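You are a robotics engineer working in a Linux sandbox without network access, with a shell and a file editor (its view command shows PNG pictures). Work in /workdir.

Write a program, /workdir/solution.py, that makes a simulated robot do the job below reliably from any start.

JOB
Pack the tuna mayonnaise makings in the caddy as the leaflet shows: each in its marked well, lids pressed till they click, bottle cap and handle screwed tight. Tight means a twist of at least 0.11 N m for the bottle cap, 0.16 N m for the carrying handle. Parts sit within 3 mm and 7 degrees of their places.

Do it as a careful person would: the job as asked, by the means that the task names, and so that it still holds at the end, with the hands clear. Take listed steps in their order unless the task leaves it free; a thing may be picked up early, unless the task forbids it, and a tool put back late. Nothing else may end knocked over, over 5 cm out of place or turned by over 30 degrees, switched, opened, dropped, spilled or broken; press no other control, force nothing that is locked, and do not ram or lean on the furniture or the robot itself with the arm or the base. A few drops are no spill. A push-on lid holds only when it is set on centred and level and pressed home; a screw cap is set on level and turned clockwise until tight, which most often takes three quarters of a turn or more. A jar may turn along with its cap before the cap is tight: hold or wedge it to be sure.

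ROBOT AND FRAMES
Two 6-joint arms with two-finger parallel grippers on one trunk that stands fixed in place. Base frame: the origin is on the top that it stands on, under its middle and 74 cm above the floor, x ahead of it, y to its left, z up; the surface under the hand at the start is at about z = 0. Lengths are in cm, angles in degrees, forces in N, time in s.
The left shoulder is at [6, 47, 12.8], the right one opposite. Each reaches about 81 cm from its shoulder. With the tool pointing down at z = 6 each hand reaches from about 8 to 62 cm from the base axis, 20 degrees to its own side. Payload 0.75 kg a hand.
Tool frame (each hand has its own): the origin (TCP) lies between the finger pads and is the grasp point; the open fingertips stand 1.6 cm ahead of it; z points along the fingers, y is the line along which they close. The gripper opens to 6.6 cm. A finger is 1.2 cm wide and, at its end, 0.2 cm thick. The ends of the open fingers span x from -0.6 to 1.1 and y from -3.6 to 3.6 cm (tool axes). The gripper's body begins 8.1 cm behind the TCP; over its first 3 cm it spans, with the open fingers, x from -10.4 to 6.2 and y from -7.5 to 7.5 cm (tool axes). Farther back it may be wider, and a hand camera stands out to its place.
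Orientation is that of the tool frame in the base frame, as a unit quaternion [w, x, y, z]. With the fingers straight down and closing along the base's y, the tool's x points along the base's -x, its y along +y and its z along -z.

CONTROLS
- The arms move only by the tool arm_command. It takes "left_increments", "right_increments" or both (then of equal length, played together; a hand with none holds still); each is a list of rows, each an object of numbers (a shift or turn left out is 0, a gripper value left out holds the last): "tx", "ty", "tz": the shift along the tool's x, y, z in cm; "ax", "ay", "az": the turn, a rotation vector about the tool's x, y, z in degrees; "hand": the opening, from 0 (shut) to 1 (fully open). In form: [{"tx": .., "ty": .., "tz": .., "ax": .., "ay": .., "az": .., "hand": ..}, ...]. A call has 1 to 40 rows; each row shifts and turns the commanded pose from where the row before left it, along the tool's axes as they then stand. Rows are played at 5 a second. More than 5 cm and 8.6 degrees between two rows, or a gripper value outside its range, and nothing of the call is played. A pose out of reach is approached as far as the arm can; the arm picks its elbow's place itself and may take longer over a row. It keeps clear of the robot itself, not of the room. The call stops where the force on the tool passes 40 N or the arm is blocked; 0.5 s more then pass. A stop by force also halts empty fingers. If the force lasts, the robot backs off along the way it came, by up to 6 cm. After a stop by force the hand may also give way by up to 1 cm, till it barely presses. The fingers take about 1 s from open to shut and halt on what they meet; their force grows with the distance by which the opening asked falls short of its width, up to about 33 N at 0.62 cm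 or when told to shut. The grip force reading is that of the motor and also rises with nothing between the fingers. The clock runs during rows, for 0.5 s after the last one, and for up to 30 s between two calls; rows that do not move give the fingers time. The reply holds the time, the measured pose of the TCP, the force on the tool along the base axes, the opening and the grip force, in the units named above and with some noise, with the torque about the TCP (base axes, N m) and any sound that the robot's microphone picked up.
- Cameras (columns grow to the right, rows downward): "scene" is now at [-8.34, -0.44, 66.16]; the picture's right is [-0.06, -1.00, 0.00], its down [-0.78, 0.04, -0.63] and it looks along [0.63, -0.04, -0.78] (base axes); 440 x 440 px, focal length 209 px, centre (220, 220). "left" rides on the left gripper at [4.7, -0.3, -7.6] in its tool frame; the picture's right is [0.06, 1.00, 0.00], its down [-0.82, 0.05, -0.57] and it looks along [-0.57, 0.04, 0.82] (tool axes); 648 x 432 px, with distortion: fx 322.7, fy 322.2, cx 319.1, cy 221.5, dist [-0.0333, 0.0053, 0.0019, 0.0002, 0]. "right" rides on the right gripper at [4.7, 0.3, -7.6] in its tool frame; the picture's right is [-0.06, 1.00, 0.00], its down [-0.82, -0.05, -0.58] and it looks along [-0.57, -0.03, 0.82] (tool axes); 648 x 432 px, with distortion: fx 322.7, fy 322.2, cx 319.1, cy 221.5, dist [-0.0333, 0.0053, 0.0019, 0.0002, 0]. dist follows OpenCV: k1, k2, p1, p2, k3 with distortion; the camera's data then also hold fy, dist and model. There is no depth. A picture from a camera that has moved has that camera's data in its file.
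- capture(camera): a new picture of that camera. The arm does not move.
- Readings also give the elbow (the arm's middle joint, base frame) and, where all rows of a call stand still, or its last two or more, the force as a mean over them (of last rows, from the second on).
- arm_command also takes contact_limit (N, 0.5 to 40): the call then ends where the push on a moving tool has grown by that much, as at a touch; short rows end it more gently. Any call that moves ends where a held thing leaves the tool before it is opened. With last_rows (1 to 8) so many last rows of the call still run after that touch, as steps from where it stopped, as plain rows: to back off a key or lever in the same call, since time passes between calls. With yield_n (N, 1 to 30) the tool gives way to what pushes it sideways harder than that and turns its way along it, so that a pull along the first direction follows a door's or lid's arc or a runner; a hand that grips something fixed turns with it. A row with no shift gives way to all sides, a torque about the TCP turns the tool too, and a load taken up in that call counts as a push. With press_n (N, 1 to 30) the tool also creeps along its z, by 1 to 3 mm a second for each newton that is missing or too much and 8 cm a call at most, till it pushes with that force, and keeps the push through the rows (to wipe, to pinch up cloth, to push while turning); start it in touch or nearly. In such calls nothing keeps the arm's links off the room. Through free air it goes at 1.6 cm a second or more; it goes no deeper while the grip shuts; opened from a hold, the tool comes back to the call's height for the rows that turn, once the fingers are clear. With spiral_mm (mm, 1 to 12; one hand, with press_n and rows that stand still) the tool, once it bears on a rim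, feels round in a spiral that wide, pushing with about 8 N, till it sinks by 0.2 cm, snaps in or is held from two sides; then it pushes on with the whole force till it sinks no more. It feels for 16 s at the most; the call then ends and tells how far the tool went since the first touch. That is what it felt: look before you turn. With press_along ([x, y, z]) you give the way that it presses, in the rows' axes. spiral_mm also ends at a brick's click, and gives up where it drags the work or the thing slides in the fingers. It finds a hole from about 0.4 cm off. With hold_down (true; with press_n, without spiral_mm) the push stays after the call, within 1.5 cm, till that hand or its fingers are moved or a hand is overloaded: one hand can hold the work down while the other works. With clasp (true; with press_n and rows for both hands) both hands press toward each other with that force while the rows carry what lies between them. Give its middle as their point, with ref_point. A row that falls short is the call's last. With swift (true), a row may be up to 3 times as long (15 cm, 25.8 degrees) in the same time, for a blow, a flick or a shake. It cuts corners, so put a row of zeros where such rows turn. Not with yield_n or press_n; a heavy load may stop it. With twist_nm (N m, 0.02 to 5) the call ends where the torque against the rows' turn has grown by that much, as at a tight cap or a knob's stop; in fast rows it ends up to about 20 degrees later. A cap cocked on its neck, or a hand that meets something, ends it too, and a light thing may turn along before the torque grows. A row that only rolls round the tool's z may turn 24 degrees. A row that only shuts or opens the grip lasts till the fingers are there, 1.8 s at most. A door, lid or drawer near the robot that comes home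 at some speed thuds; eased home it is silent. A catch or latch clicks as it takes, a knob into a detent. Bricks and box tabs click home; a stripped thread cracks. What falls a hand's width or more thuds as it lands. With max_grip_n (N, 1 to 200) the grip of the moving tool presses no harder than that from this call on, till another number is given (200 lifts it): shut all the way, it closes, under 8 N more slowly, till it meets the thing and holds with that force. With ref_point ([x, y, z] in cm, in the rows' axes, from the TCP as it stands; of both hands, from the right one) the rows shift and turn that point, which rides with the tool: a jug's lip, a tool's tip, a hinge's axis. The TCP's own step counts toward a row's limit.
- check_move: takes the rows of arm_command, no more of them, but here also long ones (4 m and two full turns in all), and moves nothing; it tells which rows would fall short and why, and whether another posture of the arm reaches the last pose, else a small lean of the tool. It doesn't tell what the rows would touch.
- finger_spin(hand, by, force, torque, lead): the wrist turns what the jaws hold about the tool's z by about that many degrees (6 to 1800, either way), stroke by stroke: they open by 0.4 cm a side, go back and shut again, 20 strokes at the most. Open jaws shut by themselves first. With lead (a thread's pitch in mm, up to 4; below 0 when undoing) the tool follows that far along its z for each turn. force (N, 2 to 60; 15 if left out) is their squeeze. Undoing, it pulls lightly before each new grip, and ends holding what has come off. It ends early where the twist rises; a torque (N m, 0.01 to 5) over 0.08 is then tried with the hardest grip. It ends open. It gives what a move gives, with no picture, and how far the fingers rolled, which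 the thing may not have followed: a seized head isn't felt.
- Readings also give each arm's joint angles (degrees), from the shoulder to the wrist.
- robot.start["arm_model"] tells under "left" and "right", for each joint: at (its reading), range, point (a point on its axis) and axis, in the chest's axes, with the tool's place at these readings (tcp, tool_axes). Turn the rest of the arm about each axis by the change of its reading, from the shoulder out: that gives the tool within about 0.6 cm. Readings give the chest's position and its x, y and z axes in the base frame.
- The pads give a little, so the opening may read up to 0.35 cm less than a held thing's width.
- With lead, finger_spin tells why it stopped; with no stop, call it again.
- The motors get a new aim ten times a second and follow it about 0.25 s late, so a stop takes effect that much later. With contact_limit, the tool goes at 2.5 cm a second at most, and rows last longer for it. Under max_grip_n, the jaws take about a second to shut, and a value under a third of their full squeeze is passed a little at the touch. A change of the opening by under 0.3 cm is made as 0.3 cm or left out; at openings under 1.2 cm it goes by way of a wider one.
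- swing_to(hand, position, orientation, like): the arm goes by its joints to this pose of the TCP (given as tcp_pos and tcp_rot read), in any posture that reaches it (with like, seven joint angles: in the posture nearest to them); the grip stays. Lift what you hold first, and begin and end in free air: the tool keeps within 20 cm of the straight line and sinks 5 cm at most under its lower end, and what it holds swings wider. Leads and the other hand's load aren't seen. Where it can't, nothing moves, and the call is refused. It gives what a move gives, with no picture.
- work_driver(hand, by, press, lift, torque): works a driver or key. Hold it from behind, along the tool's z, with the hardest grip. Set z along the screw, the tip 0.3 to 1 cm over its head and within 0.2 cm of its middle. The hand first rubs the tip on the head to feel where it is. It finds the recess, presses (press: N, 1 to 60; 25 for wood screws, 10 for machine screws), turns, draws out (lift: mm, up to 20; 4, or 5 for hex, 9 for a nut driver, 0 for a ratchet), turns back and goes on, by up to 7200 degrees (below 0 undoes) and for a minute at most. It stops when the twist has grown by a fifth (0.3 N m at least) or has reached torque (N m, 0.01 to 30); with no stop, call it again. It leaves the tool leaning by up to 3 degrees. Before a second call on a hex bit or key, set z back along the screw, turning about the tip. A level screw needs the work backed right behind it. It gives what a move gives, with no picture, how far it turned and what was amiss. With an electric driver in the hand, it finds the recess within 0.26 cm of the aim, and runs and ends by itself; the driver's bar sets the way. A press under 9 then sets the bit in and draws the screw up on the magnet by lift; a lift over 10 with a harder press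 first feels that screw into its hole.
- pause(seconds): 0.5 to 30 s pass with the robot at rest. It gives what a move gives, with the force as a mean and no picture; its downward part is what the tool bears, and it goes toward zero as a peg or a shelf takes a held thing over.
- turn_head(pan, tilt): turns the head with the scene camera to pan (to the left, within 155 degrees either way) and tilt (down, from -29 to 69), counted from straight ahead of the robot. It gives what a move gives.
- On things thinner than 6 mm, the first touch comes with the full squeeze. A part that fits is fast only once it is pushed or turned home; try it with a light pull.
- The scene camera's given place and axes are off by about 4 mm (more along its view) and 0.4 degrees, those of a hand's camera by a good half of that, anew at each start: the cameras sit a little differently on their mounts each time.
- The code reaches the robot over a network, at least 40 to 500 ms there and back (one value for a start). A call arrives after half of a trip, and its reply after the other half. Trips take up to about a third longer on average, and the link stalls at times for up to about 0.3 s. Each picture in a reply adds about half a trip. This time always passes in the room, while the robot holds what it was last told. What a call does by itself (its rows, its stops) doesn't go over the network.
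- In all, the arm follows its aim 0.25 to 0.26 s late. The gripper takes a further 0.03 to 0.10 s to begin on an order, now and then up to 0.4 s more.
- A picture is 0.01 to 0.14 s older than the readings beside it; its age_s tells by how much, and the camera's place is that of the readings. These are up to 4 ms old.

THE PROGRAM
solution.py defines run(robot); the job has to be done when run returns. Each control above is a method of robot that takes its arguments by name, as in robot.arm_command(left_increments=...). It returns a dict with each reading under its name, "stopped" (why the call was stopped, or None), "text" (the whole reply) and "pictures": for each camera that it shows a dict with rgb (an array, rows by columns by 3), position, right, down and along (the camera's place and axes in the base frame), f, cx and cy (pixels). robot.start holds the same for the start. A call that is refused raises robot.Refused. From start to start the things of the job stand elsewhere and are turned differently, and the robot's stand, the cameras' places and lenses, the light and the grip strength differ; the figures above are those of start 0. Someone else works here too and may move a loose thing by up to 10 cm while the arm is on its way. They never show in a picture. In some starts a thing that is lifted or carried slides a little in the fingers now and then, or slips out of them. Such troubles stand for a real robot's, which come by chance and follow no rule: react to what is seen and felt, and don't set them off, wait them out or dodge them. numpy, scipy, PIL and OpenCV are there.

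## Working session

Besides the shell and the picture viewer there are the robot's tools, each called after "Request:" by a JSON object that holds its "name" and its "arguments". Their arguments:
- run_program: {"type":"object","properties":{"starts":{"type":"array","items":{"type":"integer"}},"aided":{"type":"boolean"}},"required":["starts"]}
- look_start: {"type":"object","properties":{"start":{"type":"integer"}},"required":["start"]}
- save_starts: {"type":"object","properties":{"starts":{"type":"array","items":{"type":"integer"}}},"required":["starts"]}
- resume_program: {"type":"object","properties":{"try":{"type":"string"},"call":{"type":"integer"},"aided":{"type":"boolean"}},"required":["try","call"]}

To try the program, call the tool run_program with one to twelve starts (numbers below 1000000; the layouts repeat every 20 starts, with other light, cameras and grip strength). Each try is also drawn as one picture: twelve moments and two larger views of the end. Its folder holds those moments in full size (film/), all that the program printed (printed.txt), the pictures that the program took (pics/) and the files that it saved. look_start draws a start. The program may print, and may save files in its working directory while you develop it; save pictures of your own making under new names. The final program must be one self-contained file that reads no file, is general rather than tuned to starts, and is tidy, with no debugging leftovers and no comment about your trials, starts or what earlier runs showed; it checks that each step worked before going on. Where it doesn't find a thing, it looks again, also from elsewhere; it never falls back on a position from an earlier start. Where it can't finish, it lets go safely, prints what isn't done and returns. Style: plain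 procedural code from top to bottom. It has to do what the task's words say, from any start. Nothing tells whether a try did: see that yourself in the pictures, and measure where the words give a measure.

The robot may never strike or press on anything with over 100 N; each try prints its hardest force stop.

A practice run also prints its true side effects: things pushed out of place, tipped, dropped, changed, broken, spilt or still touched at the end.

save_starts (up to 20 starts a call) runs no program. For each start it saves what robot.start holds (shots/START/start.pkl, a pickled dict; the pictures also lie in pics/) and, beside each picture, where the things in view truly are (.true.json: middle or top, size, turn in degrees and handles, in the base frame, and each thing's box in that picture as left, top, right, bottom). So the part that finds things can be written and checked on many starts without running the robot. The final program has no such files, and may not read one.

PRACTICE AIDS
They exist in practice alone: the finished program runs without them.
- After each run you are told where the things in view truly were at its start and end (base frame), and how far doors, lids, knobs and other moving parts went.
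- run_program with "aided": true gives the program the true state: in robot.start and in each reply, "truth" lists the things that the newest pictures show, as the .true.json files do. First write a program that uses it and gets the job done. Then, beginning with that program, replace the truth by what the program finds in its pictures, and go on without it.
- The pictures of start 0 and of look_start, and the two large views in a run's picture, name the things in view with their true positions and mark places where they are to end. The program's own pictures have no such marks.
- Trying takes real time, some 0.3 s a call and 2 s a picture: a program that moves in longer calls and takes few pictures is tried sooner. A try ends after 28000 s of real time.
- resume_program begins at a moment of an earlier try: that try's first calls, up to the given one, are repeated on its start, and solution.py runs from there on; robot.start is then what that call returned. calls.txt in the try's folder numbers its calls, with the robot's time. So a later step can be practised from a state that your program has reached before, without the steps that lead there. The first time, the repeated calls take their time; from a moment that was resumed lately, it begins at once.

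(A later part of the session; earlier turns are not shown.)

```bash
cd /workdir && cat src/55_travel.py src/60_calibrate.py src/70_plan.py
```

```text
# ---------------------------------------------------------------- travelling

def within_reach(hand, pose):
    """The pose, drawn toward the shoulder as far as the arm's length asks for."""
    for _ in range(80):
        if inverse(hand, pose)[2] - ARMS[hand]['offsets'][2] > JOINT_LOW[2] + 4:
            break
        pose = shift(*(0.25 * unit(ARMS[hand]['shoulder'][:2] - pose[:2, 3]))) @ pose
    return pose


def raised(hand, pose, height):
    return within_reach(hand, shift(z=height) @ pose)


def gap_along(hand, poses):
    """How near the hand and its load come to anything at these poses."""
    arm, points = ARMS[hand], hand_points(opening(hand))
    if arm['held']:
        points = np.vstack([points, apply(arm['grip'], skin(THINGS[arm['held']]['kind']))])
    return room(np.array([apply(pose, points) for pose in poses]), solids((hand, arm['held'])))


def route(hand, goal, stride):
    """The lowest way up, across and down to the goal that is clear; None if there is none."""
    start = tool_pose(hand)
    ends = min(gap_along(hand, [start, goal]), 0.6) - 0.3
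    lowest = max(start[2, 3], goal[2, 3])
    for level in np.arange(lowest, max(lowest + 1, 38), 1.5):
        up, over = (raised(hand, pose, level - pose[2, 3]) for pose in (start, goal))
        legs = [[within_reach(hand, pose) for pose in line(hand, a, b, step)]
                for a, b, step in ((start, up, 1.5), (up, over, stride), (over, goal, 1.5))]
        if (gap_along(hand, legs[1]) > 2.0 and gap_along(hand, legs[0] + legs[2]) > ends
                and min(joint_room(hand, pose) for pose in legs[1] + [goal]) > 0):
            return sum((leg + leg[-1:] * (len(leg) > 1) for leg in legs), [])
    return None


def swing(hand, start, goal):
    """Pitches the hand between two poses in its arm's plane, which leads safely through a straight wrist."""
    poses = line(hand, start, goal)
    if gap_along(hand, poses) < 0.5 or follow(hand, poses)['stopped']:
        raise Setback(f'the {hand} hand could not be turned')


def travel(hand, goal, required=True):
    """Takes the hand to the goal over whatever stands between."""
    poses = route(hand, goal, 2.2 if ARMS[hand]['held'] else 3.2)
    if poses is None and required:
        raise Setback(f'the {hand} hand has no clear way')
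    if poses is not None:
        reply = follow(hand, poses)
        if reply['stopped']:
            raise Setback(f'the {hand} hand was stopped on its way: {reply["stopped"]}')
    return poses is not None


def park(hand):
    """Takes the hand out of the other's way."""
    place = shift(30, -42 * SIDE[hand], 25) @ pointing_down(0)
    if np.linalg.norm(tool_pose(hand)[:3, 3] - place[:3, 3]) > 3:
        travel(hand, place)
# ---------------------------------------------------------------- finding the caddy and calibrating

def well_outline(count=48):
    return np.vstack([circle(WELL_RING, 0.0, tint_contrast(TINTS[name], WOOD), place, count)
                      for name, place in WELLS.items()])


def caddy_outline(view, pose):
    outline = np.vstack([well_outline(), rectangle(CADDY_HALF, 0.0, (1.2, 0, 0), spacing=0.7),
                         rectangle([BOTTLE_WELL_HALF] * 2, 0.065, (0.0, -1.3, 2.2), BOTTLE_WELL)])
    return outline[in_sight_of(view, apply(pose, outline[:, :3]))]


def locate_caddy():
    """The caddy's rough pose from the scene camera."""
    for attempt in range(3):
        if attempt:
            call('turn_head', pan=25.0 * (-1) ** attempt, tilt=50.0)
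        view = photograph('scene')
        shifts, best = level_shifts(24, 0.8), (0.0, None)
        for yaw in range(-180, 180, 8):
            pose = shift(34, 0, CADDY_TOP) @ turn('z', yaw)
            scores = scan(view, pose, well_outline(8), shifts, gap=2.0)
            if scores.max() > best[0]:
                best = (scores.max(), shift(*shifts[scores.argmax()]) @ pose)
        if best[0] > 0.4:
            return fit([view], best[1], lambda *_: well_outline(24), (1, 1, 0, 0, 0, 6), (3, 2))['pose']
    raise Setback('the caddy was not found')


def sight_caddy(view, reach):
    """The caddy's pose as this picture shows it, sought within reach of where it is expected."""
    pose, shifts, best = STATE['caddy'], level_shifts(reach, 0.3), (-1.0, None)
    for yaw in ((-4, 0, 4) if reach > 1 else (0,)):
        scores = scan(view, pose @ turn('z', yaw), well_outline(24), shifts, gap=5.0)
        if scores.max() > best[0]:
            best = (scores.max(), shift(*shifts[scores.argmax()]) @ pose @ turn('z', yaw))
    result = fit([view], best[1], caddy_outline, (2, 2, 2, 5, 5, 5), (14, 8, 5, 3, 3))
    return result if result['share'] > 0.75 and result['agree'] > 130 else None


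def solve_calibration(sightings):
    """Joint offsets, camera mounts and the caddy's pose that explain all sightings of the caddy."""
    start = STATE['caddy']
    spread = np.r_[[1.0, 1.0, 1.0, 3.0, 2.0, 3.0, 0.3, 0.3, 0.3, 0.3, 0.3, 0.3] * 2, 2.0, 2.0, 5.0]

    def caddy_at(values):
        return start @ motion([values[24], values[25], 0, 0, 0, values[26]])

    def misses(values):
        parts = [values / spread]
        for view, in_camera, weights in sightings:
            own = values[:12] if view['hand'] == 'left' else values[12:24]
            camera = corrected(view['hand'], view['joints'], view['reported'], own[:6]) @ motion(own[6:])
            parts.append(weights @ step_of(inv(camera @ in_camera) @ caddy_at(values)))
        return np.concatenate(parts)

    values = least_squares(misses, np.zeros(27), loss='soft_l1', f_scale=3.0, max_nfev=25).x
    for hand, own in (('left', values[:12]), ('right', values[12:24])):
        ARMS[hand].update(offsets=own[:6], mount=own[6:])
    STATE['caddy'] = caddy_at(values)


def viewpoint(target, distance, yaw, lean=0.0, slant=0.0):
    """A tool pose from which the camera sees the target in the open part of its picture."""
    pose = pointing_down(yaw, lean) @ turn('x', slant)
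    return shift(*target) @ pose @ shift(-4.7 + 0.33 * distance, 0, 7.6 - 0.94 * distance)


def calibrate():
    """Shows each hand the caddy from several sides and learns how its readings are off."""
    sightings = []
    for hand, side in SIDE.items():
        count = 0
        for distance, yaw, lean, slant in ((26, 20, 5, 0), (22, -55, 0, 12), (18, -10, 18, -8), (20, 45, 28, 0),
                                           (18, 110, 12, 8), (22, 150, -5, -14), (17, 60, -6, 0), (27, 70, 16, 6),
                                           (24, 0, 12, 0), (24, 90, 20, 0), (20, 35, 10, 0)):
            pose = viewpoint(STATE['caddy'][:3, 3], distance, side * yaw, lean, side * slant)
            if count >= 8 or not travel(hand, within_reach(hand, pose), required=False):
                continue
            view = photograph(hand)
            result = sight_caddy(view, 0.9) if count >= 2 else None
            result = result or sight_caddy(view, 4.0)
            if result:
                floor = np.diag([0.03, 0.03, 0.03, 0.07, 0.07, 0.07]) ** 2
                weights = np.linalg.cholesky(inv(0.1 * result['covariance'] + floor)).T
                sightings.append((view, inv(view['camera']) @ result['pose'], weights))
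                solve_calibration(sightings)
                count += 1
        if count < 5:
            raise Setback(f'the {hand} hand could not be calibrated on the caddy')
        park(hand)
# ---------------------------------------------------------------- choosing hand and grip

def width_of(name, grip):
    """How wide the part is where this grip, the part's pose in the tool frame, pinches it."""
    shape = SHAPES[THINGS[name]['kind']]
    height = apply(inv(grip), PINCH)[2]
    return 2 * next((solid for solid in shape if height < solid[4]), shape[-1])[0]


def open_width(name, grip):
    return min(width_of(name, grip) + 1.8, FULL_OPENING)


def turns_of(name):
    """The turns about its axis that leave a part as it was."""
    return [turn('z', angle) for angle in range(0, 360, 90 if name == 'bottle' else 10)]


def grips_of(name, leans):
    """Grips that lean this far from the part's axis, each with its cost."""
    kind, grips = THINGS[name]['kind'], []
    for lean in leans:
        across = abs(lean) > 45
        height = SIDE_GRIP_HEIGHT[kind] if across else GRIP_HEIGHT[kind]
        pose = shift(z=height) @ pointing_down(0, lean) @ shift(*-PINCH) @ shift(z=0.3 * across)
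        grips.append((inv(pose), abs(abs(lean) - 90 * across) / 25))
    return grips


def ease(hand, pose, points, worlds):
    """How comfortable a pose and the way down to it are; None if they are out of the question."""
    if pose[2, 2] > -0.7:
        return None
    joints = min(joint_room(hand, pose) - 5, joint_room(hand, shift(z=2.5) @ pose))
    if joints < 0:
        return None
    way = [raised(hand, pose, height) for height in (0, 1, 2, 3.5, 5, 7)] + [pose @ shift(z=-back) for back in (2, 4, 6)]
    swept = np.array([apply(station, points) for station in way])
    ground, beside = room(swept[0], worlds[0]), room(swept, worlds[1])
    if ground < -0.05 or beside < 0.05:
        return None
    q = inverse(hand, pose)
    return (min(joints / 12, 1) + 2.5 * min(beside / 1.5, 1) ** 0.5 + min(ground / 0.2, 1)
            - abs(q[3]) / 60 - abs(q[5]) / 400)


def best_pose(hand, name, grip, places, without=()):
    """The easiest tool pose that holds the part at one of these places, and its ease."""
    over_caddy = (np.abs(apply(inv(STATE['caddy']), places[0][:3, 3])[:2]) < CADDY_HALF).all()
    ground = ('table', 'board', 'caddy') if over_caddy else ('table', 'board')
    everything = set(solids()[0])
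    worlds = solids(everything - set(ground)), solids((name, *SIDE, *ground, *without))
    points, best = hand_points(open_width(name, grip)), (None, -np.inf)
    for place in places:
        for spin in turns_of(name):
            pose = place @ spin @ inv(grip)
            score = ease(hand, pose, points, worlds)
            if score is not None and score > best[1]:
                best = (pose, score)
    return best


def plan(name, grips, goals, hands=SIDE):
    """The best hand, grip and goal for carrying a part; None if no hand can do it."""
    best = (-np.inf, None)
    for hand in hands:
        for grip, cost in grips:
            grasp, score = best_pose(hand, name, grip, [THINGS[name]['pose']])
            for goal, (place, without) in goals.items() if grasp is not None else ():
                total = score - cost + best_pose(hand, name, grip, [place], without)[1]
                if total > best[0]:
                    best = (total, {'hand': hand, 'grip': grip, 'goal': goal, 'ease': total})
    return best[1]
```

```bash
cd /workdir && cat src/75_handle.py src/90_run.py dev/log.py dev/aid.py dev/trace.py dev/t5.py dev/t6.py
```

```text
# ---------------------------------------------------------------- picking up and setting down

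def other(hand):
    return 'left' if hand == 'right' else 'right'


def heard(reply, *sounds):
    return any(line.startswith('heard') and sound in line for line in reply['text'].split('\n') for sound in sounds)


def look_at(hand, name):
    """Looks at a part from where the hand is and corrects its pose; tells how far it was off."""
    view, before = photograph(hand), pose_of(name)
    upright = tilt(before) < 3
    spread = (0.6, 0.6, 0.3, 0.5, 0.5, 5 * (name == 'bottle')) if upright else (0.5, 0.5, 0.5, 4, 4, 2 * (name == 'bottle'))
    result = fit_part(name, [view], before, spread, (20, 10, 4, 3))
    STATE['last'] = result
    THINGS[name]['pose'] = result['pose']
    return np.linalg.norm(result['pose'][:3, 3] - before[:3, 3])


def check_grip(hand):
    """Measures how the part sits in the fingers and returns the picture."""
    arm = ARMS[hand]
    name, view = arm['held'], photograph(hand)
    at_pinch = shift(*apply(inv(arm['grip']), PINCH))
    result = fit_part(name, [view], pose_of(name), (0.3, 0.3, 0.3, 3, 3, 2 * (name == 'bottle')), (16, 8, 4, 3))
    STATE['last'] = result
    arm['grip'] = inv(view['tool']) @ result['pose']
    return view


def close_on(hand, name, grasp):
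    """Brings the open fingers round the part and shuts them on it."""
    grip = inv(grasp) @ pose_of(name)
    near = grasp @ shift(z=-2.0)
    set_opening(hand, open_width(name, grip))
    move(hand, near, 1.0)
    settle(hand, near, 0.2)
    move(hand, grasp, 0.5)
    settle(hand, grasp, 0.12, tries=4)
    call('arm_command', **{hand + '_increments': [{'hand': 0.0}] * 6}, max_grip_n=SQUEEZE)
    if abs(opening(hand) - width_of(name, grip)) > 0.6:
        raise Setback(f'the fingers did not shut on the {name} as they should')
    grip = inv(tool_pose(hand)) @ pose_of(name)
    return shift(y=-apply(grip, [0, 0, apply(inv(grip), PINCH)[2]])[1]) @ grip


def pick(hand, name, grip):
    park(other(hand))
    set_opening(hand, FULL_OPENING)
    grasp = best_pose(hand, name, grip, [pose_of(name)])[0]
    travel(hand, raised(hand, grasp @ shift(z=-6), 1))
    look_at(hand, name)
    grasp = best_pose(hand, name, grip, [pose_of(name)])[0]
    ARMS[hand].update(grip=close_on(hand, name, grasp), held=name)
    move(hand, raised(hand, grasp, 3), 0.8)
    check_grip(hand)


def resight_caddy(view):
    result = fit([view], STATE['caddy'], caddy_outline, (0.4, 0.4, 0.15, 0.1, 0.1, 0.7), (12, 6, 3))
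    STATE['last'] = result
    return result['pose'] @ inv(STATE['caddy'])


def bring(hand, seat, mouth, without=()):
    """Carries the held part until its foot hovers over the mouth, which is that far above its seat."""
    arm = ARMS[hand]
    tool = best_pose(hand, arm['held'], arm['grip'], [seat], without)[0]
    seat = tool @ arm['grip']
    travel(hand, raised(hand, tool, mouth + 4.5))
    seat = resight_caddy(check_grip(hand)) @ seat
    hover = shift(z=mouth + 0.6) @ seat @ inv(arm['grip'])
    move(hand, hover, 1.0)
    settle(hand, hover, 0.07, arm['grip'][:3, 3])
    return seat


def press(hand, force, rows=8, **options):
    """Pushes straight down with this force."""
    down = (-tool_pose(hand)[2, :3]).tolist()
    return call('arm_command', **{hand + '_increments': [{}] * rows}, press_n=force, press_along=down, **options)


def let_go(hand):
    """Opens the fingers and draws them back."""
    arm = ARMS[hand]
    name = arm['held']
    THINGS[name]['pose'] = pose_of(name)
    set_opening(hand, open_width(name, arm['grip']))
    arm['held'] = None
    move(hand, within_reach(hand, tool_pose(hand) @ shift(z=-6)), 1.0)


def hand_over(name):
    """The left hand turns its load upright in front of the board and the right takes it from above."""
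    spot = apply(STATE['caddy'], (*STAGE, 0))
    yaw = heading(spot - ARMS['left']['shoulder'])
    level = shift(spot[0], spot[1], 9.5) @ pointing_down(yaw, 90) @ shift(*-PINCH)
    upright = shift(spot[0], spot[1], 12) @ pointing_down(yaw) @ shift(*-PINCH)
    travel('left', upright)
    swing('left', upright, level)
    settle('left', level, 0.3)
    check_grip('left')
    THINGS[name]['pose'] = pose_of(name)
    grip = grips_of(name, [0])[0][0]
    grasp = best_pose('right', name, grip, [pose_of(name)])[0]
    set_opening('right', FULL_OPENING)
    travel('right', raised('right', grasp, 5.5))
    view = photograph('right')
    result = fit_part(name, [view], pose_of(name), (0.5, 0.5, 0.5, 1.5, 1.5, 2 * (name == 'bottle')), (20, 10, 4, 3))
    STATE['last'] = result
    ARMS['left']['grip'] = inv(tool_pose('left')) @ result['pose']
    grasp = best_pose('right', name, grip, [pose_of(name)])[0]
    grip = close_on('right', name, grasp)
    set_opening('left', FULL_OPENING)
    ARMS['left']['held'] = None
    ARMS['right'].update(held=name, grip=grip)
    move('left', level @ shift(z=-5), 1.0)
    travel('right', shift(8, -22, 1) @ grasp)
    swing('left', level @ shift(z=-5), upright @ shift(x=8))
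    park('left')
    check_grip('right')
def begin(robot):
    STATE.clear()
    THINGS.clear()
    STATE.update(robot=robot, reading=robot.start)
    for hand in SIDE:
        shoulder = np.add(robot.start['chest position'], robot.start['arm_model'][hand]['point'][1])
        ARMS[hand] = {'shoulder': shoulder, 'offsets': np.zeros(6), 'mount': np.zeros(6),
                      'lead': np.zeros(6), 'held': None}
import pickle, os, time
_photograph = photograph
_call = call
def call(control, **arguments):
    reply = _call(control, **arguments)
    STATE['calls'] = STATE.get('calls', 0) + 1
    if 'truth' in reply: STATE['truth'] = reply['truth']
    if control == 'capture': STATE['raw'] = reply['pictures'][arguments['camera']]
    if reply.get('stopped') and control != 'capture': print('   [%d] %s stopped: %s' % (STATE['calls'], control, reply['stopped']))
    for l in reply['text'].split('\n'):
        if 'sound' in l or 'heard' in l or 'microphone' in l: print('   [%d]' % STATE['calls'], l)
    return reply
def photograph(camera):
    view = _photograph(camera)
    view['n'] = STATE['calls']
    os.makedirs('views', exist_ok=True)
    raw = dict(STATE['raw']); raw['rgb'] = cv2.imencode('.png', raw['rgb'])[1]
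    pickle.dump(dict(raw=raw, camera=camera, reading={k: v for k, v in STATE['reading'].items() if k not in ('pictures', 'truth')},
                     truth=STATE.get('truth'), arms=ARMS, things=THINGS, tag=STATE.get('tag'),
                     state={k: v for k, v in STATE.items() if k not in ('robot', 'reading', 'raw', 'truth', 'views')}), open('views/%04d.pkl' % STATE['calls'], 'wb'))
    return view
np.set_printoptions(precision=2, suppress=True, linewidth=200)
def kind_of(n): return 'pot' if n.endswith(' pot') else {'pot lid':'lid','bottle cap':'cap','lemon juice bottle':'bottle','carrying handle':'handle'}.get(n)
def true_frame():
    return STATE['caddy'] @ inv(STATE['true_caddy'])
def aided_things(truth):
    c = [t for t in truth if t['name'] == 'wooden caddy'][0]['centre']
    STATE['true_caddy'] = shift(31.75, c[1], 4.2)
    n = 0
    for t in truth:
        k = kind_of(t['name'])
        if not k: continue
        name = t['name'].split()[1] if k == 'pot' else k
        if k == 'lid': n += 1; name = 'lid %d' % n
        THINGS[name] = {'kind': k, 'pose': true_frame() @ shift(*t['centre']) @ turn('z', t['yaw']) @ (turn('x', t['tilt']) if t['tilt'] > 45 else np.eye(4)) @ shift(z=-t['size'][2] / 2)}
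def truth_of(name):
    k = THINGS[name]['kind']; best = None
    for t in STATE['truth']:
        if kind_of(t['name']) == k and (k != 'pot' or name in t['name']):
            c = apply(true_frame(), t['centre']); d = np.linalg.norm(c - apply(pose_of(name), [0, 0, t['size'][2] / 2]))
            if best is None or d < best[0]: best = (d, c, t)
    return best
def tell(tag, name):
    b = truth_of(name)
    if b is None: print('   ', tag, name, 'no truth'); return
    mine = apply(pose_of(name), [0, 0, b[2]['size'][2] / 2])
    print('   ', tag, name, 'true(caddy frame)', np.array(b[2]['centre']) - STATE['true_caddy'][:3, 3], 'tilt', b[2]['tilt'], 'yaw', b[2]['yaw'], '| mine-true', mine - b[1], 'tilt %.1f' % tilt(pose_of(name)))
def force(hand):
    r = STATE['reading']; return np.array(r.get(hand + '_mean force', r[hand + '_force']))
def save_state(tag):
    pickle.dump(dict(arms=ARMS, things=THINGS, state={k: v for k, v in STATE.items() if k not in ('robot', 'reading', 'raw', 'views')}), open('state_%s_%d.pkl' % (tag, STATE['calls']), 'wb'))
    print('saved', tag, STATE['calls'])
def load_state(robot, f):
    begin(robot); d = pickle.load(open(f, 'rb')); ARMS.update(d['arms']); THINGS.update(d['things']); STATE.update(d['state'])
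    call('pause', seconds=0.5)
def _wrap(fn, after):
    orig = globals()[fn]
    def w(*a, **k):
        r = orig(*a, **k); after(r, *a, **k); return r
    globals()[fn] = w
def _q():
    r = STATE.get('last'); return '%d %.2f' % (r['agree'], r['share']) if r else '-'
_wrap('look_at', lambda r, hand, name, *a, **k: tell('[%d] look %s' % (STATE['calls'], _q()), name))
_wrap('check_grip', lambda r, hand, *a, **k: tell('[%d] grip %s' % (STATE['calls'], _q()), ARMS[hand]['held']))
_wrap('close_on', lambda r, hand, name, grasp, *a, **k: print('    [%d] closed' % STATE['calls'], hand, name, opening(hand), step_of(inv(grasp) @ tool_pose(hand)), 'q', read_joints(hand)))
_wrap('resight_caddy', lambda r, *a, **k: print('    caddy', _q(), step_of(inv(STATE['caddy']) @ r @ STATE['caddy'])))
_wrap('bring', lambda r, hand, *a, **k: tell('[%d] hover' % STATE['calls'], ARMS[hand]['held']))
def _p(r, hand, f, *a, **k):
    print('    [%d] press %g' % (STATE['calls'], f), 'F', force(hand), 'tcp', apply(inv(STATE['caddy']), tool_pose(hand)[:3, 3]))
    if ARMS[hand]['held']: tell('pressed', ARMS[hand]['held'])
_wrap('press', _p)
def extra(r): return [l for l in r['text'].split('\n') if not l.startswith(('left', 'right', 'chest', 'head', 'time_s'))]
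def run(robot):
    load_state(robot, '/workdir/runs/009_start0/state_pots_177.pkl')
    for n in WELLS: THINGS[n]['pose'] = STATE['caddy'] @ shift(*WELLS[n], -WELL_DEPTH)
    STATE['tag'] = 'lids'
    lids = [n for n in THINGS if n.startswith('lid')]; pots = list(WELLS); k = 0
    while lids:
        goals = {p: (THINGS[p]['pose'] @ shift(z=LID_SEAT), (p,)) for p in pots}
        plans = {n: plan(n, grips_of(n, (0, 10, 20, 28)), goals) for n in lids}
        name = max((n for n in lids if plans[n]), key=lambda n: plans[n]['ease']); p = plans[name]; hand = p['hand']; pot = p['goal']
        print(name, hand, pot, 'lean %.0f' % (180 - tilt(p['grip'])), 'ease %.2f' % p['ease'])
        pick(hand, name, p['grip'])
        seat = bring(hand, goals[pot][0], 0.7, (pot,))
        move(hand, shift(z=0.1) @ seat @ inv(ARMS[hand]['grip']), 0.3); tell('down', name)
        press(hand, 6)
        call('pause', seconds=0.5); print('    after', force(hand))
        at = tool_pose(hand); let_go(hand); print('    let go', step_of(inv(at) @ tool_pose(hand)))
        look_at(hand, name)
        set_opening(hand, 0)
        top = tool_pose(hand); top[:3, 3] += apply(pose_of(name), [0, 0, 1.2]) - apply(top, [PAD_X, 0, TIP_Z])
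        move(hand, shift(z=0.6) @ top, 1.0); settle(hand, shift(z=0.6) @ top, 0.15)
        for f in (10, 16, 22, 30):
            r = press(hand, f, 10); tell('pushed', name)
            if heard(r, 'snap'): break
        move(hand, raised(hand, top, 5), 1.0)
        lids.remove(name); pots.remove(pot); k += 1
    park(hand); save_state('lids')
def azimuth(hand, name):
    h = {'bottle': 8.5, 'handle': 13}[name]; c = apply(pose_of(name), [0, 0, h / 2])
    travel(hand, within_reach(hand, viewpoint(c, 23, heading(c - ARMS[hand]['shoulder']), 5))); v = photograph(hand)
    rs = [fit_part(name, [v], shift(*c) @ turn('z', az) @ turn('y', 90 if name == 'bottle' else 86) @ shift(z=-h / 2), (.1, .5, .5, 6, 2, 0), (12, 6, 3)) for az in range(0, 360, 12)]
    THINGS[name]['pose'] = max(rs, key=lambda r: r['agree'])['pose']
def mom(hand): return STATE['reading'][hand + '_moment']
def run(robot):
    load_state(robot, '/workdir/runs/011_start0/state_lids_335.pkl')
    STATE['tag'] = 'bottle'
    azimuth('left', 'bottle')
    pick('left', 'bottle', grips_of('bottle', [90])[0][0])
    hand_over('bottle')
    hand = 'right'
    seat = bring(hand, STATE['caddy'] @ shift(*BOTTLE_WELL, -WELL_DEPTH), WELL_DEPTH)
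    move(hand, shift(z=0.2) @ seat @ inv(ARMS[hand]['grip']), 0.3); tell('down', 'bottle')
    press(hand, 6); let_go(hand); look_at(hand, 'bottle')
    save_state('bottle'); STATE['tag'] = 'cap'
    pick(hand, 'cap', grips_of('cap', [0])[0][0])
    seat = bring(hand, pose_of('bottle') @ shift(z=7.5), 1.0, ('bottle',))
    move(hand, shift(z=0.7) @ seat @ inv(ARMS[hand]['grip']), 0.3); tell('down', 'cap')
    press(hand, 5); save_state('capset')
    for k in range(4):
        r = call('finger_spin', hand=hand, by=180, force=15, torque=0.25, lead=2.5)
        print(extra(r), mom(hand), opening(hand), read_joints(hand)); photograph(hand); tell('spun', 'cap'); tell('spun', 'bottle')
    THINGS['cap']['pose'] = pose_of('cap'); ARMS[hand]['held'] = None
    move(hand, raised(hand, tool_pose(hand), 5), 1.0); look_at(hand, 'cap')
    save_state('cap')
```

```bash
cd /workdir; cat off.py zoom.py mont.py shapefit.py; cat shots/0/pics/*.true.json 2>/dev/null | head -5; ls shots/0 shots/0/pics
```

```text
"""offline helpers: load saved views"""
import pickle, glob, cv2, numpy as np, lib
from lib import *
from mont import mont
np.set_printoptions(precision=2, suppress=True, linewidth=200)
def load(f, arms=None):
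    d = pickle.load(open(f, 'rb'))
    raw = dict(d['raw']); raw['rgb'] = cv2.imdecode(raw['rgb'], 1)
    STATE.update(d['state']); STATE['reading'] = d['reading']
    ARMS.update(arms or d['arms']); THINGS.clear(); THINGS.update(d['things'])
    v = make_view(raw, d['camera'] if d['camera'] in SIDE else None)
    v.update(truth=d['truth'], tag=d['tag'], rgb=raw['rgb'], file=f)
    return v
def files(run): return sorted(glob.glob(f'runs/{run}/views/*.pkl'))
def draw(v, items, scale=1.0, mask=True):
    im = np.ascontiguousarray(v['rgb'][:, :, ::-1])
    if mask:
        cs, _ = cv2.findContours((v['free'] < 0.5).astype(np.uint8), cv2.RETR_LIST, cv2.CHAIN_APPROX_NONE); cv2.drawContours(im, cs, -1, (90, 60, 0), 1)
    im = cv2.resize(im, None, fx=scale, fy=scale, interpolation=cv2.INTER_CUBIC)
    for pose, outline, *col in items:
        if not len(outline): continue
        for p in project(v, apply(pose, outline[:, :3])):
            cv2.circle(im, tuple(np.round(((p + 0.5) * scale - 0.5) * 8).astype(int)), 6, col[0] if col else (0, 255, 255), -1, cv2.LINE_AA, 3)
    im = np.ascontiguousarray(im[::-1, ::-1]) if v['hand'] else im
    cv2.putText(im, v['file'].split('/')[1][-7:] + ' ' + v['file'][-8:-4] + ' ' + str(v['hand']) + ' ' + str(v['tag']), (5, 16), 0, 0.5, (0, 255, 255), 1)
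    return im
def kind_of(n): return 'pot' if n.endswith(' pot') else {'pot lid':'lid','bottle cap':'cap','lemon juice bottle':'bottle','carrying handle':'handle'}.get(n)
from off import *
def crop(v, c, half, size=300, items=()):
    c=np.asarray(c,float); p=project(v,c); d=np.linalg.norm(c-v['camera'][:3,3]); r=half*v['focal'][0]/d*1.15
    k=size/(2*r); M=np.array([[k,0,size/2-k*p[0]],[0,k,size/2-k*p[1]]])
    im=cv2.warpAffine(np.ascontiguousarray(v['rgb'][:,:,::-1]),M,(size,size),flags=cv2.INTER_CUBIC)
    for pose,o,*col in items:
        if len(o):
            for q in project(v,apply(pose,o[:,:3])):
                cv2.circle(im,tuple(np.round((M@np.r_[q,1])*8).astype(int)),9,col[0] if col else (0,255,255),-1,cv2.LINE_AA,3)
    return np.ascontiguousarray(im[::-1,::-1])
def seen(v,c,m=30):
    p=project(v,np.asarray(c,float)); loc=apply(inv(v['camera']),c)
    return loc[2]>3 and m<p[0]<648-m and m<p[1]<432-m and v['free'][int(p[1])-m//2:int(p[1])+m//2,int(p[0])-m//2:int(p[0])+m//2].min()>0.5
import sys, cv2, numpy as np, os
def mont(files, out='v/a.png', cols=3, scale=1.0, rot=True):
    ims=[]
    for f in files:
        im=cv2.imread(f) if isinstance(f,str) else f
        if isinstance(f,str) and rot and 'scene' not in f and 'film' not in f: im=np.ascontiguousarray(im[::-1,::-1])
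        if scale!=1: im=cv2.resize(im,None,fx=scale,fy=scale,interpolation=cv2.INTER_CUBIC if scale>1 else cv2.INTER_AREA)
        if isinstance(f,str): cv2.putText(im,os.path.basename(f)[:-4],(5,18),0,0.55,(0,255,255),2)
        ims.append(im)
    H=max(i.shape[0] for i in ims); W=max(i.shape[1] for i in ims)
    rows=(len(ims)+cols-1)//cols
    o=np.zeros((rows*H,min(cols,len(ims))*W,3),np.uint8)
    for k,i in enumerate(ims):
        o[k//cols*H:k//cols*H+i.shape[0],k%cols*W:k%cols*W+i.shape[1]]=i
    cv2.imwrite(out,o)
if __name__=='__main__':
    mont(sys.argv[4:],sys.argv[1],int(sys.argv[2]),float(sys.argv[3]))
from zoom import *
from off import kind_of
import sys, lib
from scipy.optimize import minimize
def dataset(kind, runs, maxd=24, n=30):
    D=[]
    for run in runs:
        F=files(run); last=pickle.load(open(F[-1],'rb'))
        for f in F:
            v=load(f,last['arms'])
            if not v['hand'] or v['tag'] in('cal','survey'): continue
            C=last['state']['caddy']; M=C@inv(last['state'].get('true_caddy',shift(31.75,-3,4.2)))
            for t in v['truth']:
                if kind_of(t['name'])!=kind or (t['tilt']>0 and kind not in('handle','bottle')) or 0<t['tilt']<80: continue
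                c=apply(M,t['centre']); d=np.linalg.norm(v['camera'][:3,3]-c)
                if d>maxd or not seen(v,c,24): continue
                if kind=='pot' and abs(t['centre'][2]-4.8)<.05: continue
                D.append((d,v,t,c,C))
    D.sort(key=lambda x:x[0]); D=D[:n//2]+D[n//2:][::max(1,(len(D)-n//2)//(n//2))]
    out=[]
    for d,v,t,c,C in D:
        STATE['caddy']=C; THINGS.clear(); THINGS[kind]={'kind':kind,'pose':None}; h=t['size'][2]; best=None
        for a in ARMS.values(): a['held']=None
        for az in ([0] if t['tilt']==0 else range(0,360,10)):
            P=shift(*c)@(turn('z',t['yaw']) if t['tilt']==0 else turn('z',az)@turn('y',t['tilt']))@shift(z=-h/2)
            r=fit_part(kind,[v],P,(.3,.3,.3*(t['tilt']>0),4*(t['tilt']>0),0,2*(kind=='bottle' and t['tilt']==0)),(12,6,3))
            if best is None or r['agree']>best['agree']: best=r
        P=best['pose']; P[2,3]+=c[2]-apply(P,[0,0,h/2])[2]
        out.append((v,P,C,t['tilt']>0,d))
    return out
def score(kind,D,verbose=False):
    tot=0; S=[]
    for v,P,C,lying,d in D:
        STATE['caddy']=C
        sp=(.05,.3,.3,2,.3,0) if lying else (.3,.3,.06,.3,.3,2*(kind=='bottle'))
        r=fit_part(kind,[v],P,sp,(6,3))
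        o=part_outline(kind,apply(inv(r['pose']),v['camera'][:3,3])); o=o[in_sight_of(v,apply(r['pose'],o[:,:3]),(kind,r['pose']))]
        px,nm,found,sight=trace(v,r['pose'],o,3); m=((project(v,apply(r['pose'],o[:,:3]))-px)*nm).sum(1)
        st=step_of(inv(P)@r['pose'])
        tot+=(np.exp(-m**2/2/0.7**2)*found)[sight].mean()-0.3*abs(r['pose'][2,3]-P[2,3])
        if verbose:
            q=fit_part(kind,[v],r['pose'],(.5,.5,.5,6,6,2*(kind=='bottle')),(6,3,3)); T=v['tool']
            dz=q['pose'][2,3]-P[2,3]; ax=T[:3,:3].T@(q['pose'][:3,2]-P[:3,2])*57.3; S.append((d,r['share'],dz,ax[0],ax[1]))
    if verbose:
        S=np.array(S)
        for sel in (S[:,0]<13,S[:,0]>=13):
            if sel.any(): print('  n',sel.sum(),'d,share,dz,tiltx,tilty mean',S[sel].mean(0),'sd',S[sel].std(0))
    return -tot/len(D)
def rod(r,a,b): return (r,r,r,a,b)
def setp(kind,p):
    if kind=='pot': SHAPES['pot'][0]=rod(*p)
    if kind=='cap': SHAPES['cap'][0]=rod(*p)
    if kind=='lid': SHAPES['lid'][0]=rod(*p[:3]); lib.LID_WINDOW=p[3]
    if kind=='bottle': SHAPES['bottle'][:]=[(p[0],p[0],p[1],p[2],p[3]),rod(1.5,p[3],7),rod(p[4],7,p[5])]; lib.LEMON=tuple(p[6:9])
    if kind=='handle': SHAPES['handle'][:]=[rod(p[0],p[1],1.4),rod(p[2],1.4,9.8),rod(1.2,9.8,p[4]),rod(p[3],p[4],p[5])]
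P0={'pot':[2.4,.1,4.65],'cap':[1.45,0,1.6],'lid':[2.8,0,1.2,1.9],'bottle':[2.1,.3,.1,6,1.05,8.4,3.4,1.3,.9],'handle':[.8,0,.8,1.6,10.8,12.7]}
if __name__=='__main__':
    kind=sys.argv[1]; p=np.array(P0[kind],float); setp(kind,p)
    D=dataset(kind,sys.argv[2:]); print(kind,len(D)); best=score(kind,D,True)
    for step in (.08,.04,.02):
        for rep in range(2):
            for i in range(len(p)):
                for sg in (1,-1):
                    while True:
                        q=p.copy(); q[i]+=sg*step; setp(kind,q); s=score(kind,D)
                        if s<best-1e-3: best,p=s,q
                        else: break
        print(step,p,best)
    setp(kind,p); score(kind,D,True)
{"time_s": 0.0, "things": [{"name": "red tomato pot", "centre": [32.0, 16.0, 3.6], "size": [4.8, 4.8, 4.8], "yaw": -90.0, "tilt": 0, "foot_top_z": [1.2, 6.0], "box": [375, 24, 454, 100]}, {"name": "yellow tuna pot", "centre": [30.6, -39.3, 3.6], "size": [4.8, 4.8, 4.8], "yaw": -165.0, "tilt": 0, "foot_top_z": [1.2, 6.0]}, {"name": "green cucumber pot", "centre": [35.1, 32.9, 3.6], "size": [4.8, 4.8, 4.8], "yaw": 34.0, "tilt": 0, "foot_top_z": [1.2, 6.0], "box": [558, 76, 656, 149]}, {"name": "purple olive pot", "centre": [29.5, -24.5, 3.6], "size": [4.8, 4.8, 4.8], "yaw": 103.0, "tilt": 0, "foot_top_z": [1.2, 6.0]}, {"name": "blue mayonnaise pot", "centre": [40.0, 16.0, 3.6], "size": [4.8, 4.8, 4.8], "yaw": -90.0, "tilt": 0, "foot_top_z": [1.2, 6.0], "box": [365, 127, 431, 197]}, {"name": "lemon juice bottle", "centre": [58.0, 31.2, 2.1], "size": [4.2, 4.2, 8.5], "yaw": -55.0, "tilt": 90, "foot_top_z": [0.0, 4.2]}, {"name": "pot lid", "centre": [40.0, -22.0, 1.8], "size": [5.6, 5.6, 1.2], "yaw": -90.0, "tilt": 0, "foot_top_z": [1.2, 2.4], "box": [-17, 115, 25, 177]}, {"name": "pot lid",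 "centre": [41.9, -37.6, 1.8], "size": [5.6, 5.6, 1.2], "yaw": 66.0, "tilt": 0, "foot_top_z": [1.2, 2.4]}, {"name": "pot lid", "centre": [44.3, 26.6, 1.8], "size": [5.6, 5.6, 1.2], "yaw": 176.0, "tilt": 0, "foot_top_z": [1.2, 2.4], "box": [478, 170, 521, 189]}, {"name": "pot lid", "centre": [48.2, 11.1, 1.8], "size": [5.6, 5.6, 1.2], "yaw": -132.0, "tilt": 0, "foot_top_z": [1.2, 2.4], "box": [309, 201, 362, 252]}, {"name": "pot lid", "centre": [42.2, -29.2, 1.8], "size": [5.6, 5.6, 1.2], "yaw": -180.0, "tilt": 0, "foot_top_z": [1.2, 2.4]}, {"name": "bottle cap", "centre": [46.7, -17.8, 2.1], "size": [3.0, 3.0, 1.7], "yaw": 120.0, "tilt": 0, "foot_top_z": [1.2, 2.9]}, {"name": "carrying handle", "centre": [47.8, -8.0, 2.3], "size": [3.2, 3.2, 13.0], "yaw": -60.0, "tilt": 88, "foot_top_z": [-0.1, 4.6], "box": [172, 242, 203, 276]}, {"name": "wooden caddy", "centre": [31.7, -3.0, 3.4], "size": [26.0, 19.5, 4.4], "yaw": -90.0, "tilt": 0, "foot_top_z": [1.2, 5.6], "box": [-17, -8, 336, 180]}, {"name": "makings board", "centre": [36.0, -3.0, 1.4], "size": [80.0, 30.0, 2.8], "yaw": -90.0, "tilt": 0, "foot_top_z": [0.0, 2.8], "box": [-18, -1, 656, 246]}, {"name": "caddy leaflet", "centre": [63.0, -3.0, 13.3], "size": [42.0, 19.3, 26.5], "yaw": -90.0, "tilt": 0, "foot_top_z": [0.0, 26.5], "box": [-18, 252, 411, 452]}]}{"time_s": 0.0, "things": [{"name": "red tomato pot", "centre": [32.0, 16.0, 3.6], "size": [4.8, 4.8, 4.8], "yaw": -90.0, "tilt": 0, "foot_top_z": [1.2, 6.0]}, {"name": "yellow tuna pot", "centre": [30.6, -39.3, 3.6], "size": [4.8, 4.8, 4.8], "yaw": -165.0, "tilt": 0, "foot_top_z": [1.2, 6.0], "box": [29, -5, 133, 35]}, {"name": "green cucumber pot", "centre": [35.1, 32.9, 3.6], "size": [4.8, 4.8, 4.8], "yaw": 34.0, "tilt": 0, "foot_top_z": [1.2, 6.0]}, {"name": "purple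 olive pot", "centre": [29.5, -24.5, 3.6], "size": [4.8, 4.8, 4.8], "yaw": 103.0, "tilt": 0, "foot_top_z": [1.2, 6.0], "box": [253, -8, 314, 7]}, {"name": "blue mayonnaise pot", "centre": [40.0, 16.0, 3.6], "size": [4.8, 4.8, 4.8], "yaw": -90.0, "tilt": 0, "foot_top_z": [1.2, 6.0]}, {"name": "lemon juice bottle", "centre": [58.0, 31.2, 2.1], "size": [4.2, 4.2, 8.5], "yaw": -55.0, "tilt": 90, "foot_top_z": [0.0, 4.2]}, {"name": "pot lid", "centre": [40.0, -22.0, 1.8], "size": [5.6, 5.6, 1.2], "yaw": -90.0, "tilt": 0, "foot_top_z": [1.2, 2.4], "box": [292, 78, 356, 145]}, {"name": "pot lid", "centre": [41.9, -37.6, 1.8], "size": [5.6, 5.6, 1.2], "yaw": 66.0, "tilt": 0, "foot_top_z": [1.2, 2.4], "box": [129, 102, 193, 162]}, {"name": "pot lid", "centre": [44.3, 26.6, 1.8], "size": [5.6, 5.6, 1.2], "yaw": 176.0, "tilt": 0, "foot_top_z": [1.2, 2.4]}, {"name": "pot lid", "centre": [48.2, 11.1, 1.8], "size": [5.6, 5.6, 1.2], "yaw": -132.0, "tilt": 0, "foot_top_z": [1.2, 2.4], "box": [636, 173, 656, 189]}, {"name": "pot lid", "centre": [42.2, -29.2, 1.8], "size": [5.6, 5.6, 1.2], "yaw": -180.0, "tilt": 0, "foot_top_z": [1.2, 2.4], "box": [216, 105, 279, 167]}, {"name": "bottle cap", "centre": [46.7, -17.8, 2.1], "size": [3.0, 3.0, 1.7], "yaw": 120.0, "tilt": 0, "foot_top_z": [1.2, 2.9], "box": [352, 164, 384, 198]}, {"name": "carrying handle", "centre": [47.8, -8.0, 2.3], "size": [3.2, 3.2, 13.0], "yaw": -60.0, "tilt": 88, "foot_top_z": [-0.1, 4.6], "box": [435, 140, 457, 146]}, {"name": "wooden caddy", "centre": [31.7, -3.0, 3.4], "size": [26.0, 19.5, 4.4], "yaw": -90.0, "tilt": 0, "foot_top_z": [1.2, 5.6], "box": [390, -7, 655, 143]}, {"name": "makings board", "centre": [36.0, -3.0, 1.4], "size": [80.0, 30.0, 2.8], "yaw": -90.0, "tilt": 0, "foot_top_z": [0.0, 2.8], "box": [74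, -4, 656, 215]}, {"name": "caddy leaflet", "centre": [63.0, -3.0, 13.3], "size": [42.0, 19.3, 26.5], "yaw": -90.0, "tilt": 0, "foot_top_z": [0.0, 26.5], "box": [294, 225, 656, 453]}]}{"time_s": 0.0, "things": [{"name": "red tomato pot", "centre": [32.0, 16.0, 3.6], "size": [4.8, 4.8, 4.8], "yaw": -90.0, "tilt": 0, "foot_top_z": [1.2, 6.0], "box": [159, 234, 175, 253]}, {"name": "yellow tuna pot", "centre": [30.6, -39.3, 3.6], "size": [4.8, 4.8, 4.8], "yaw": -165.0, "tilt": 0, "foot_top_z": [1.2, 6.0], "box": [314, 230, 332, 248]}, {"name": "green cucumber pot", "centre": [35.1, 32.9, 3.6], "size": [4.8, 4.8, 4.8], "yaw": 34.0, "tilt": 0, "foot_top_z": [1.2, 6.0], "box": [111, 229, 130, 248]}, {"name": "purple olive pot", "centre": [29.5, -24.5, 3.6], "size": [4.8, 4.8, 4.8], "yaw": 103.0, "tilt": 0, "foot_top_z": [1.2, 6.0], "box": [274, 234, 291, 253]}, {"name": "blue mayonnaise pot", "centre": [40.0, 16.0, 3.6], "size": [4.8, 4.8, 4.8], "yaw": -90.0, "tilt": 0, "foot_top_z": [1.2, 6.0], "box": [162, 217, 177, 234]}, {"name": "lemon juice bottle", "centre": [58.0, 31.2, 2.1], "size": [4.2, 4.2, 8.5], "yaw": -55.0, "tilt": 90, "foot_top_z": [0.0, 4.2], "box": [131, 188, 148, 206]}, {"name": "pot lid", "centre": [40.0, -22.0, 1.8], "size": [5.6, 5.6, 1.2], "yaw": -90.0, "tilt": 0, "foot_top_z": [1.2, 2.4], "box": [261, 217, 276, 230]}, {"name": "pot lid", "centre": [41.9, -37.6, 1.8], "size": [5.6, 5.6, 1.2], "yaw": 66.0, "tilt": 0, "foot_top_z": [1.2, 2.4], "box": [299, 211, 314, 224]}, {"name": "pot lid", "centre": [44.3, 26.6, 1.8], "size": [5.6, 5.6, 1.2], "yaw": 176.0, "tilt": 0, "foot_top_z": [1.2, 2.4], "box": [136, 214, 152, 227]}, {"name": "pot lid", "centre": [48.2, 11.1, 1.8], "size": [5.6, 5.6, 1.2], "yaw": -132.0, "tilt": 0, "foot_top_z": [1.2, 2.4], "box":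 [177, 205, 191, 218]}, {"name": "pot lid", "centre": [42.2, -29.2, 1.8], "size": [5.6, 5.6, 1.2], "yaw": -180.0, "tilt": 0, "foot_top_z": [1.2, 2.4], "box": [278, 212, 293, 225]}, {"name": "bottle cap", "centre": [46.7, -17.8, 2.1], "size": [3.0, 3.0, 1.7], "yaw": 120.0, "tilt": 0, "foot_top_z": [1.2, 2.9], "box": [251, 207, 259, 215]}, {"name": "carrying handle", "centre": [47.8, -8.0, 2.3], "size": [3.2, 3.2, 13.0], "yaw": -60.0, "tilt": 88, "foot_top_z": [-0.1, 4.6], "box": [219, 197, 242, 218]}, {"name": "wooden caddy", "centre": [31.7, -3.0, 3.4], "size": [26.0, 19.5, 4.4], "yaw": -90.0, "tilt": 0, "foot_top_z": [1.2, 5.6], "box": [183, 217, 263, 272]}, {"name": "makings board", "centre": [36.0, -3.0, 1.4], "size": [80.0, 30.0, 2.8], "yaw": -90.0, "tilt": 0, "foot_top_z": [0.0, 2.8], "box": [101, 202, 340, 281]}, {"name": "caddy leaflet", "centre": [63.0, -3.0, 13.3], "size": [42.0, 19.3, 26.5], "yaw": -90.0, "tilt": 0, "foot_top_z": [0.0, 26.5], "box": [162, 125, 270, 205]}]}shots/0:
pics
start.pkl

shots/0/pics:
000_left.json
000_left.png
000_left.true.json
000_right.json
000_right.png
000_right.true.json
000_scene.json
000_scene.png
000_scene.true.json
```

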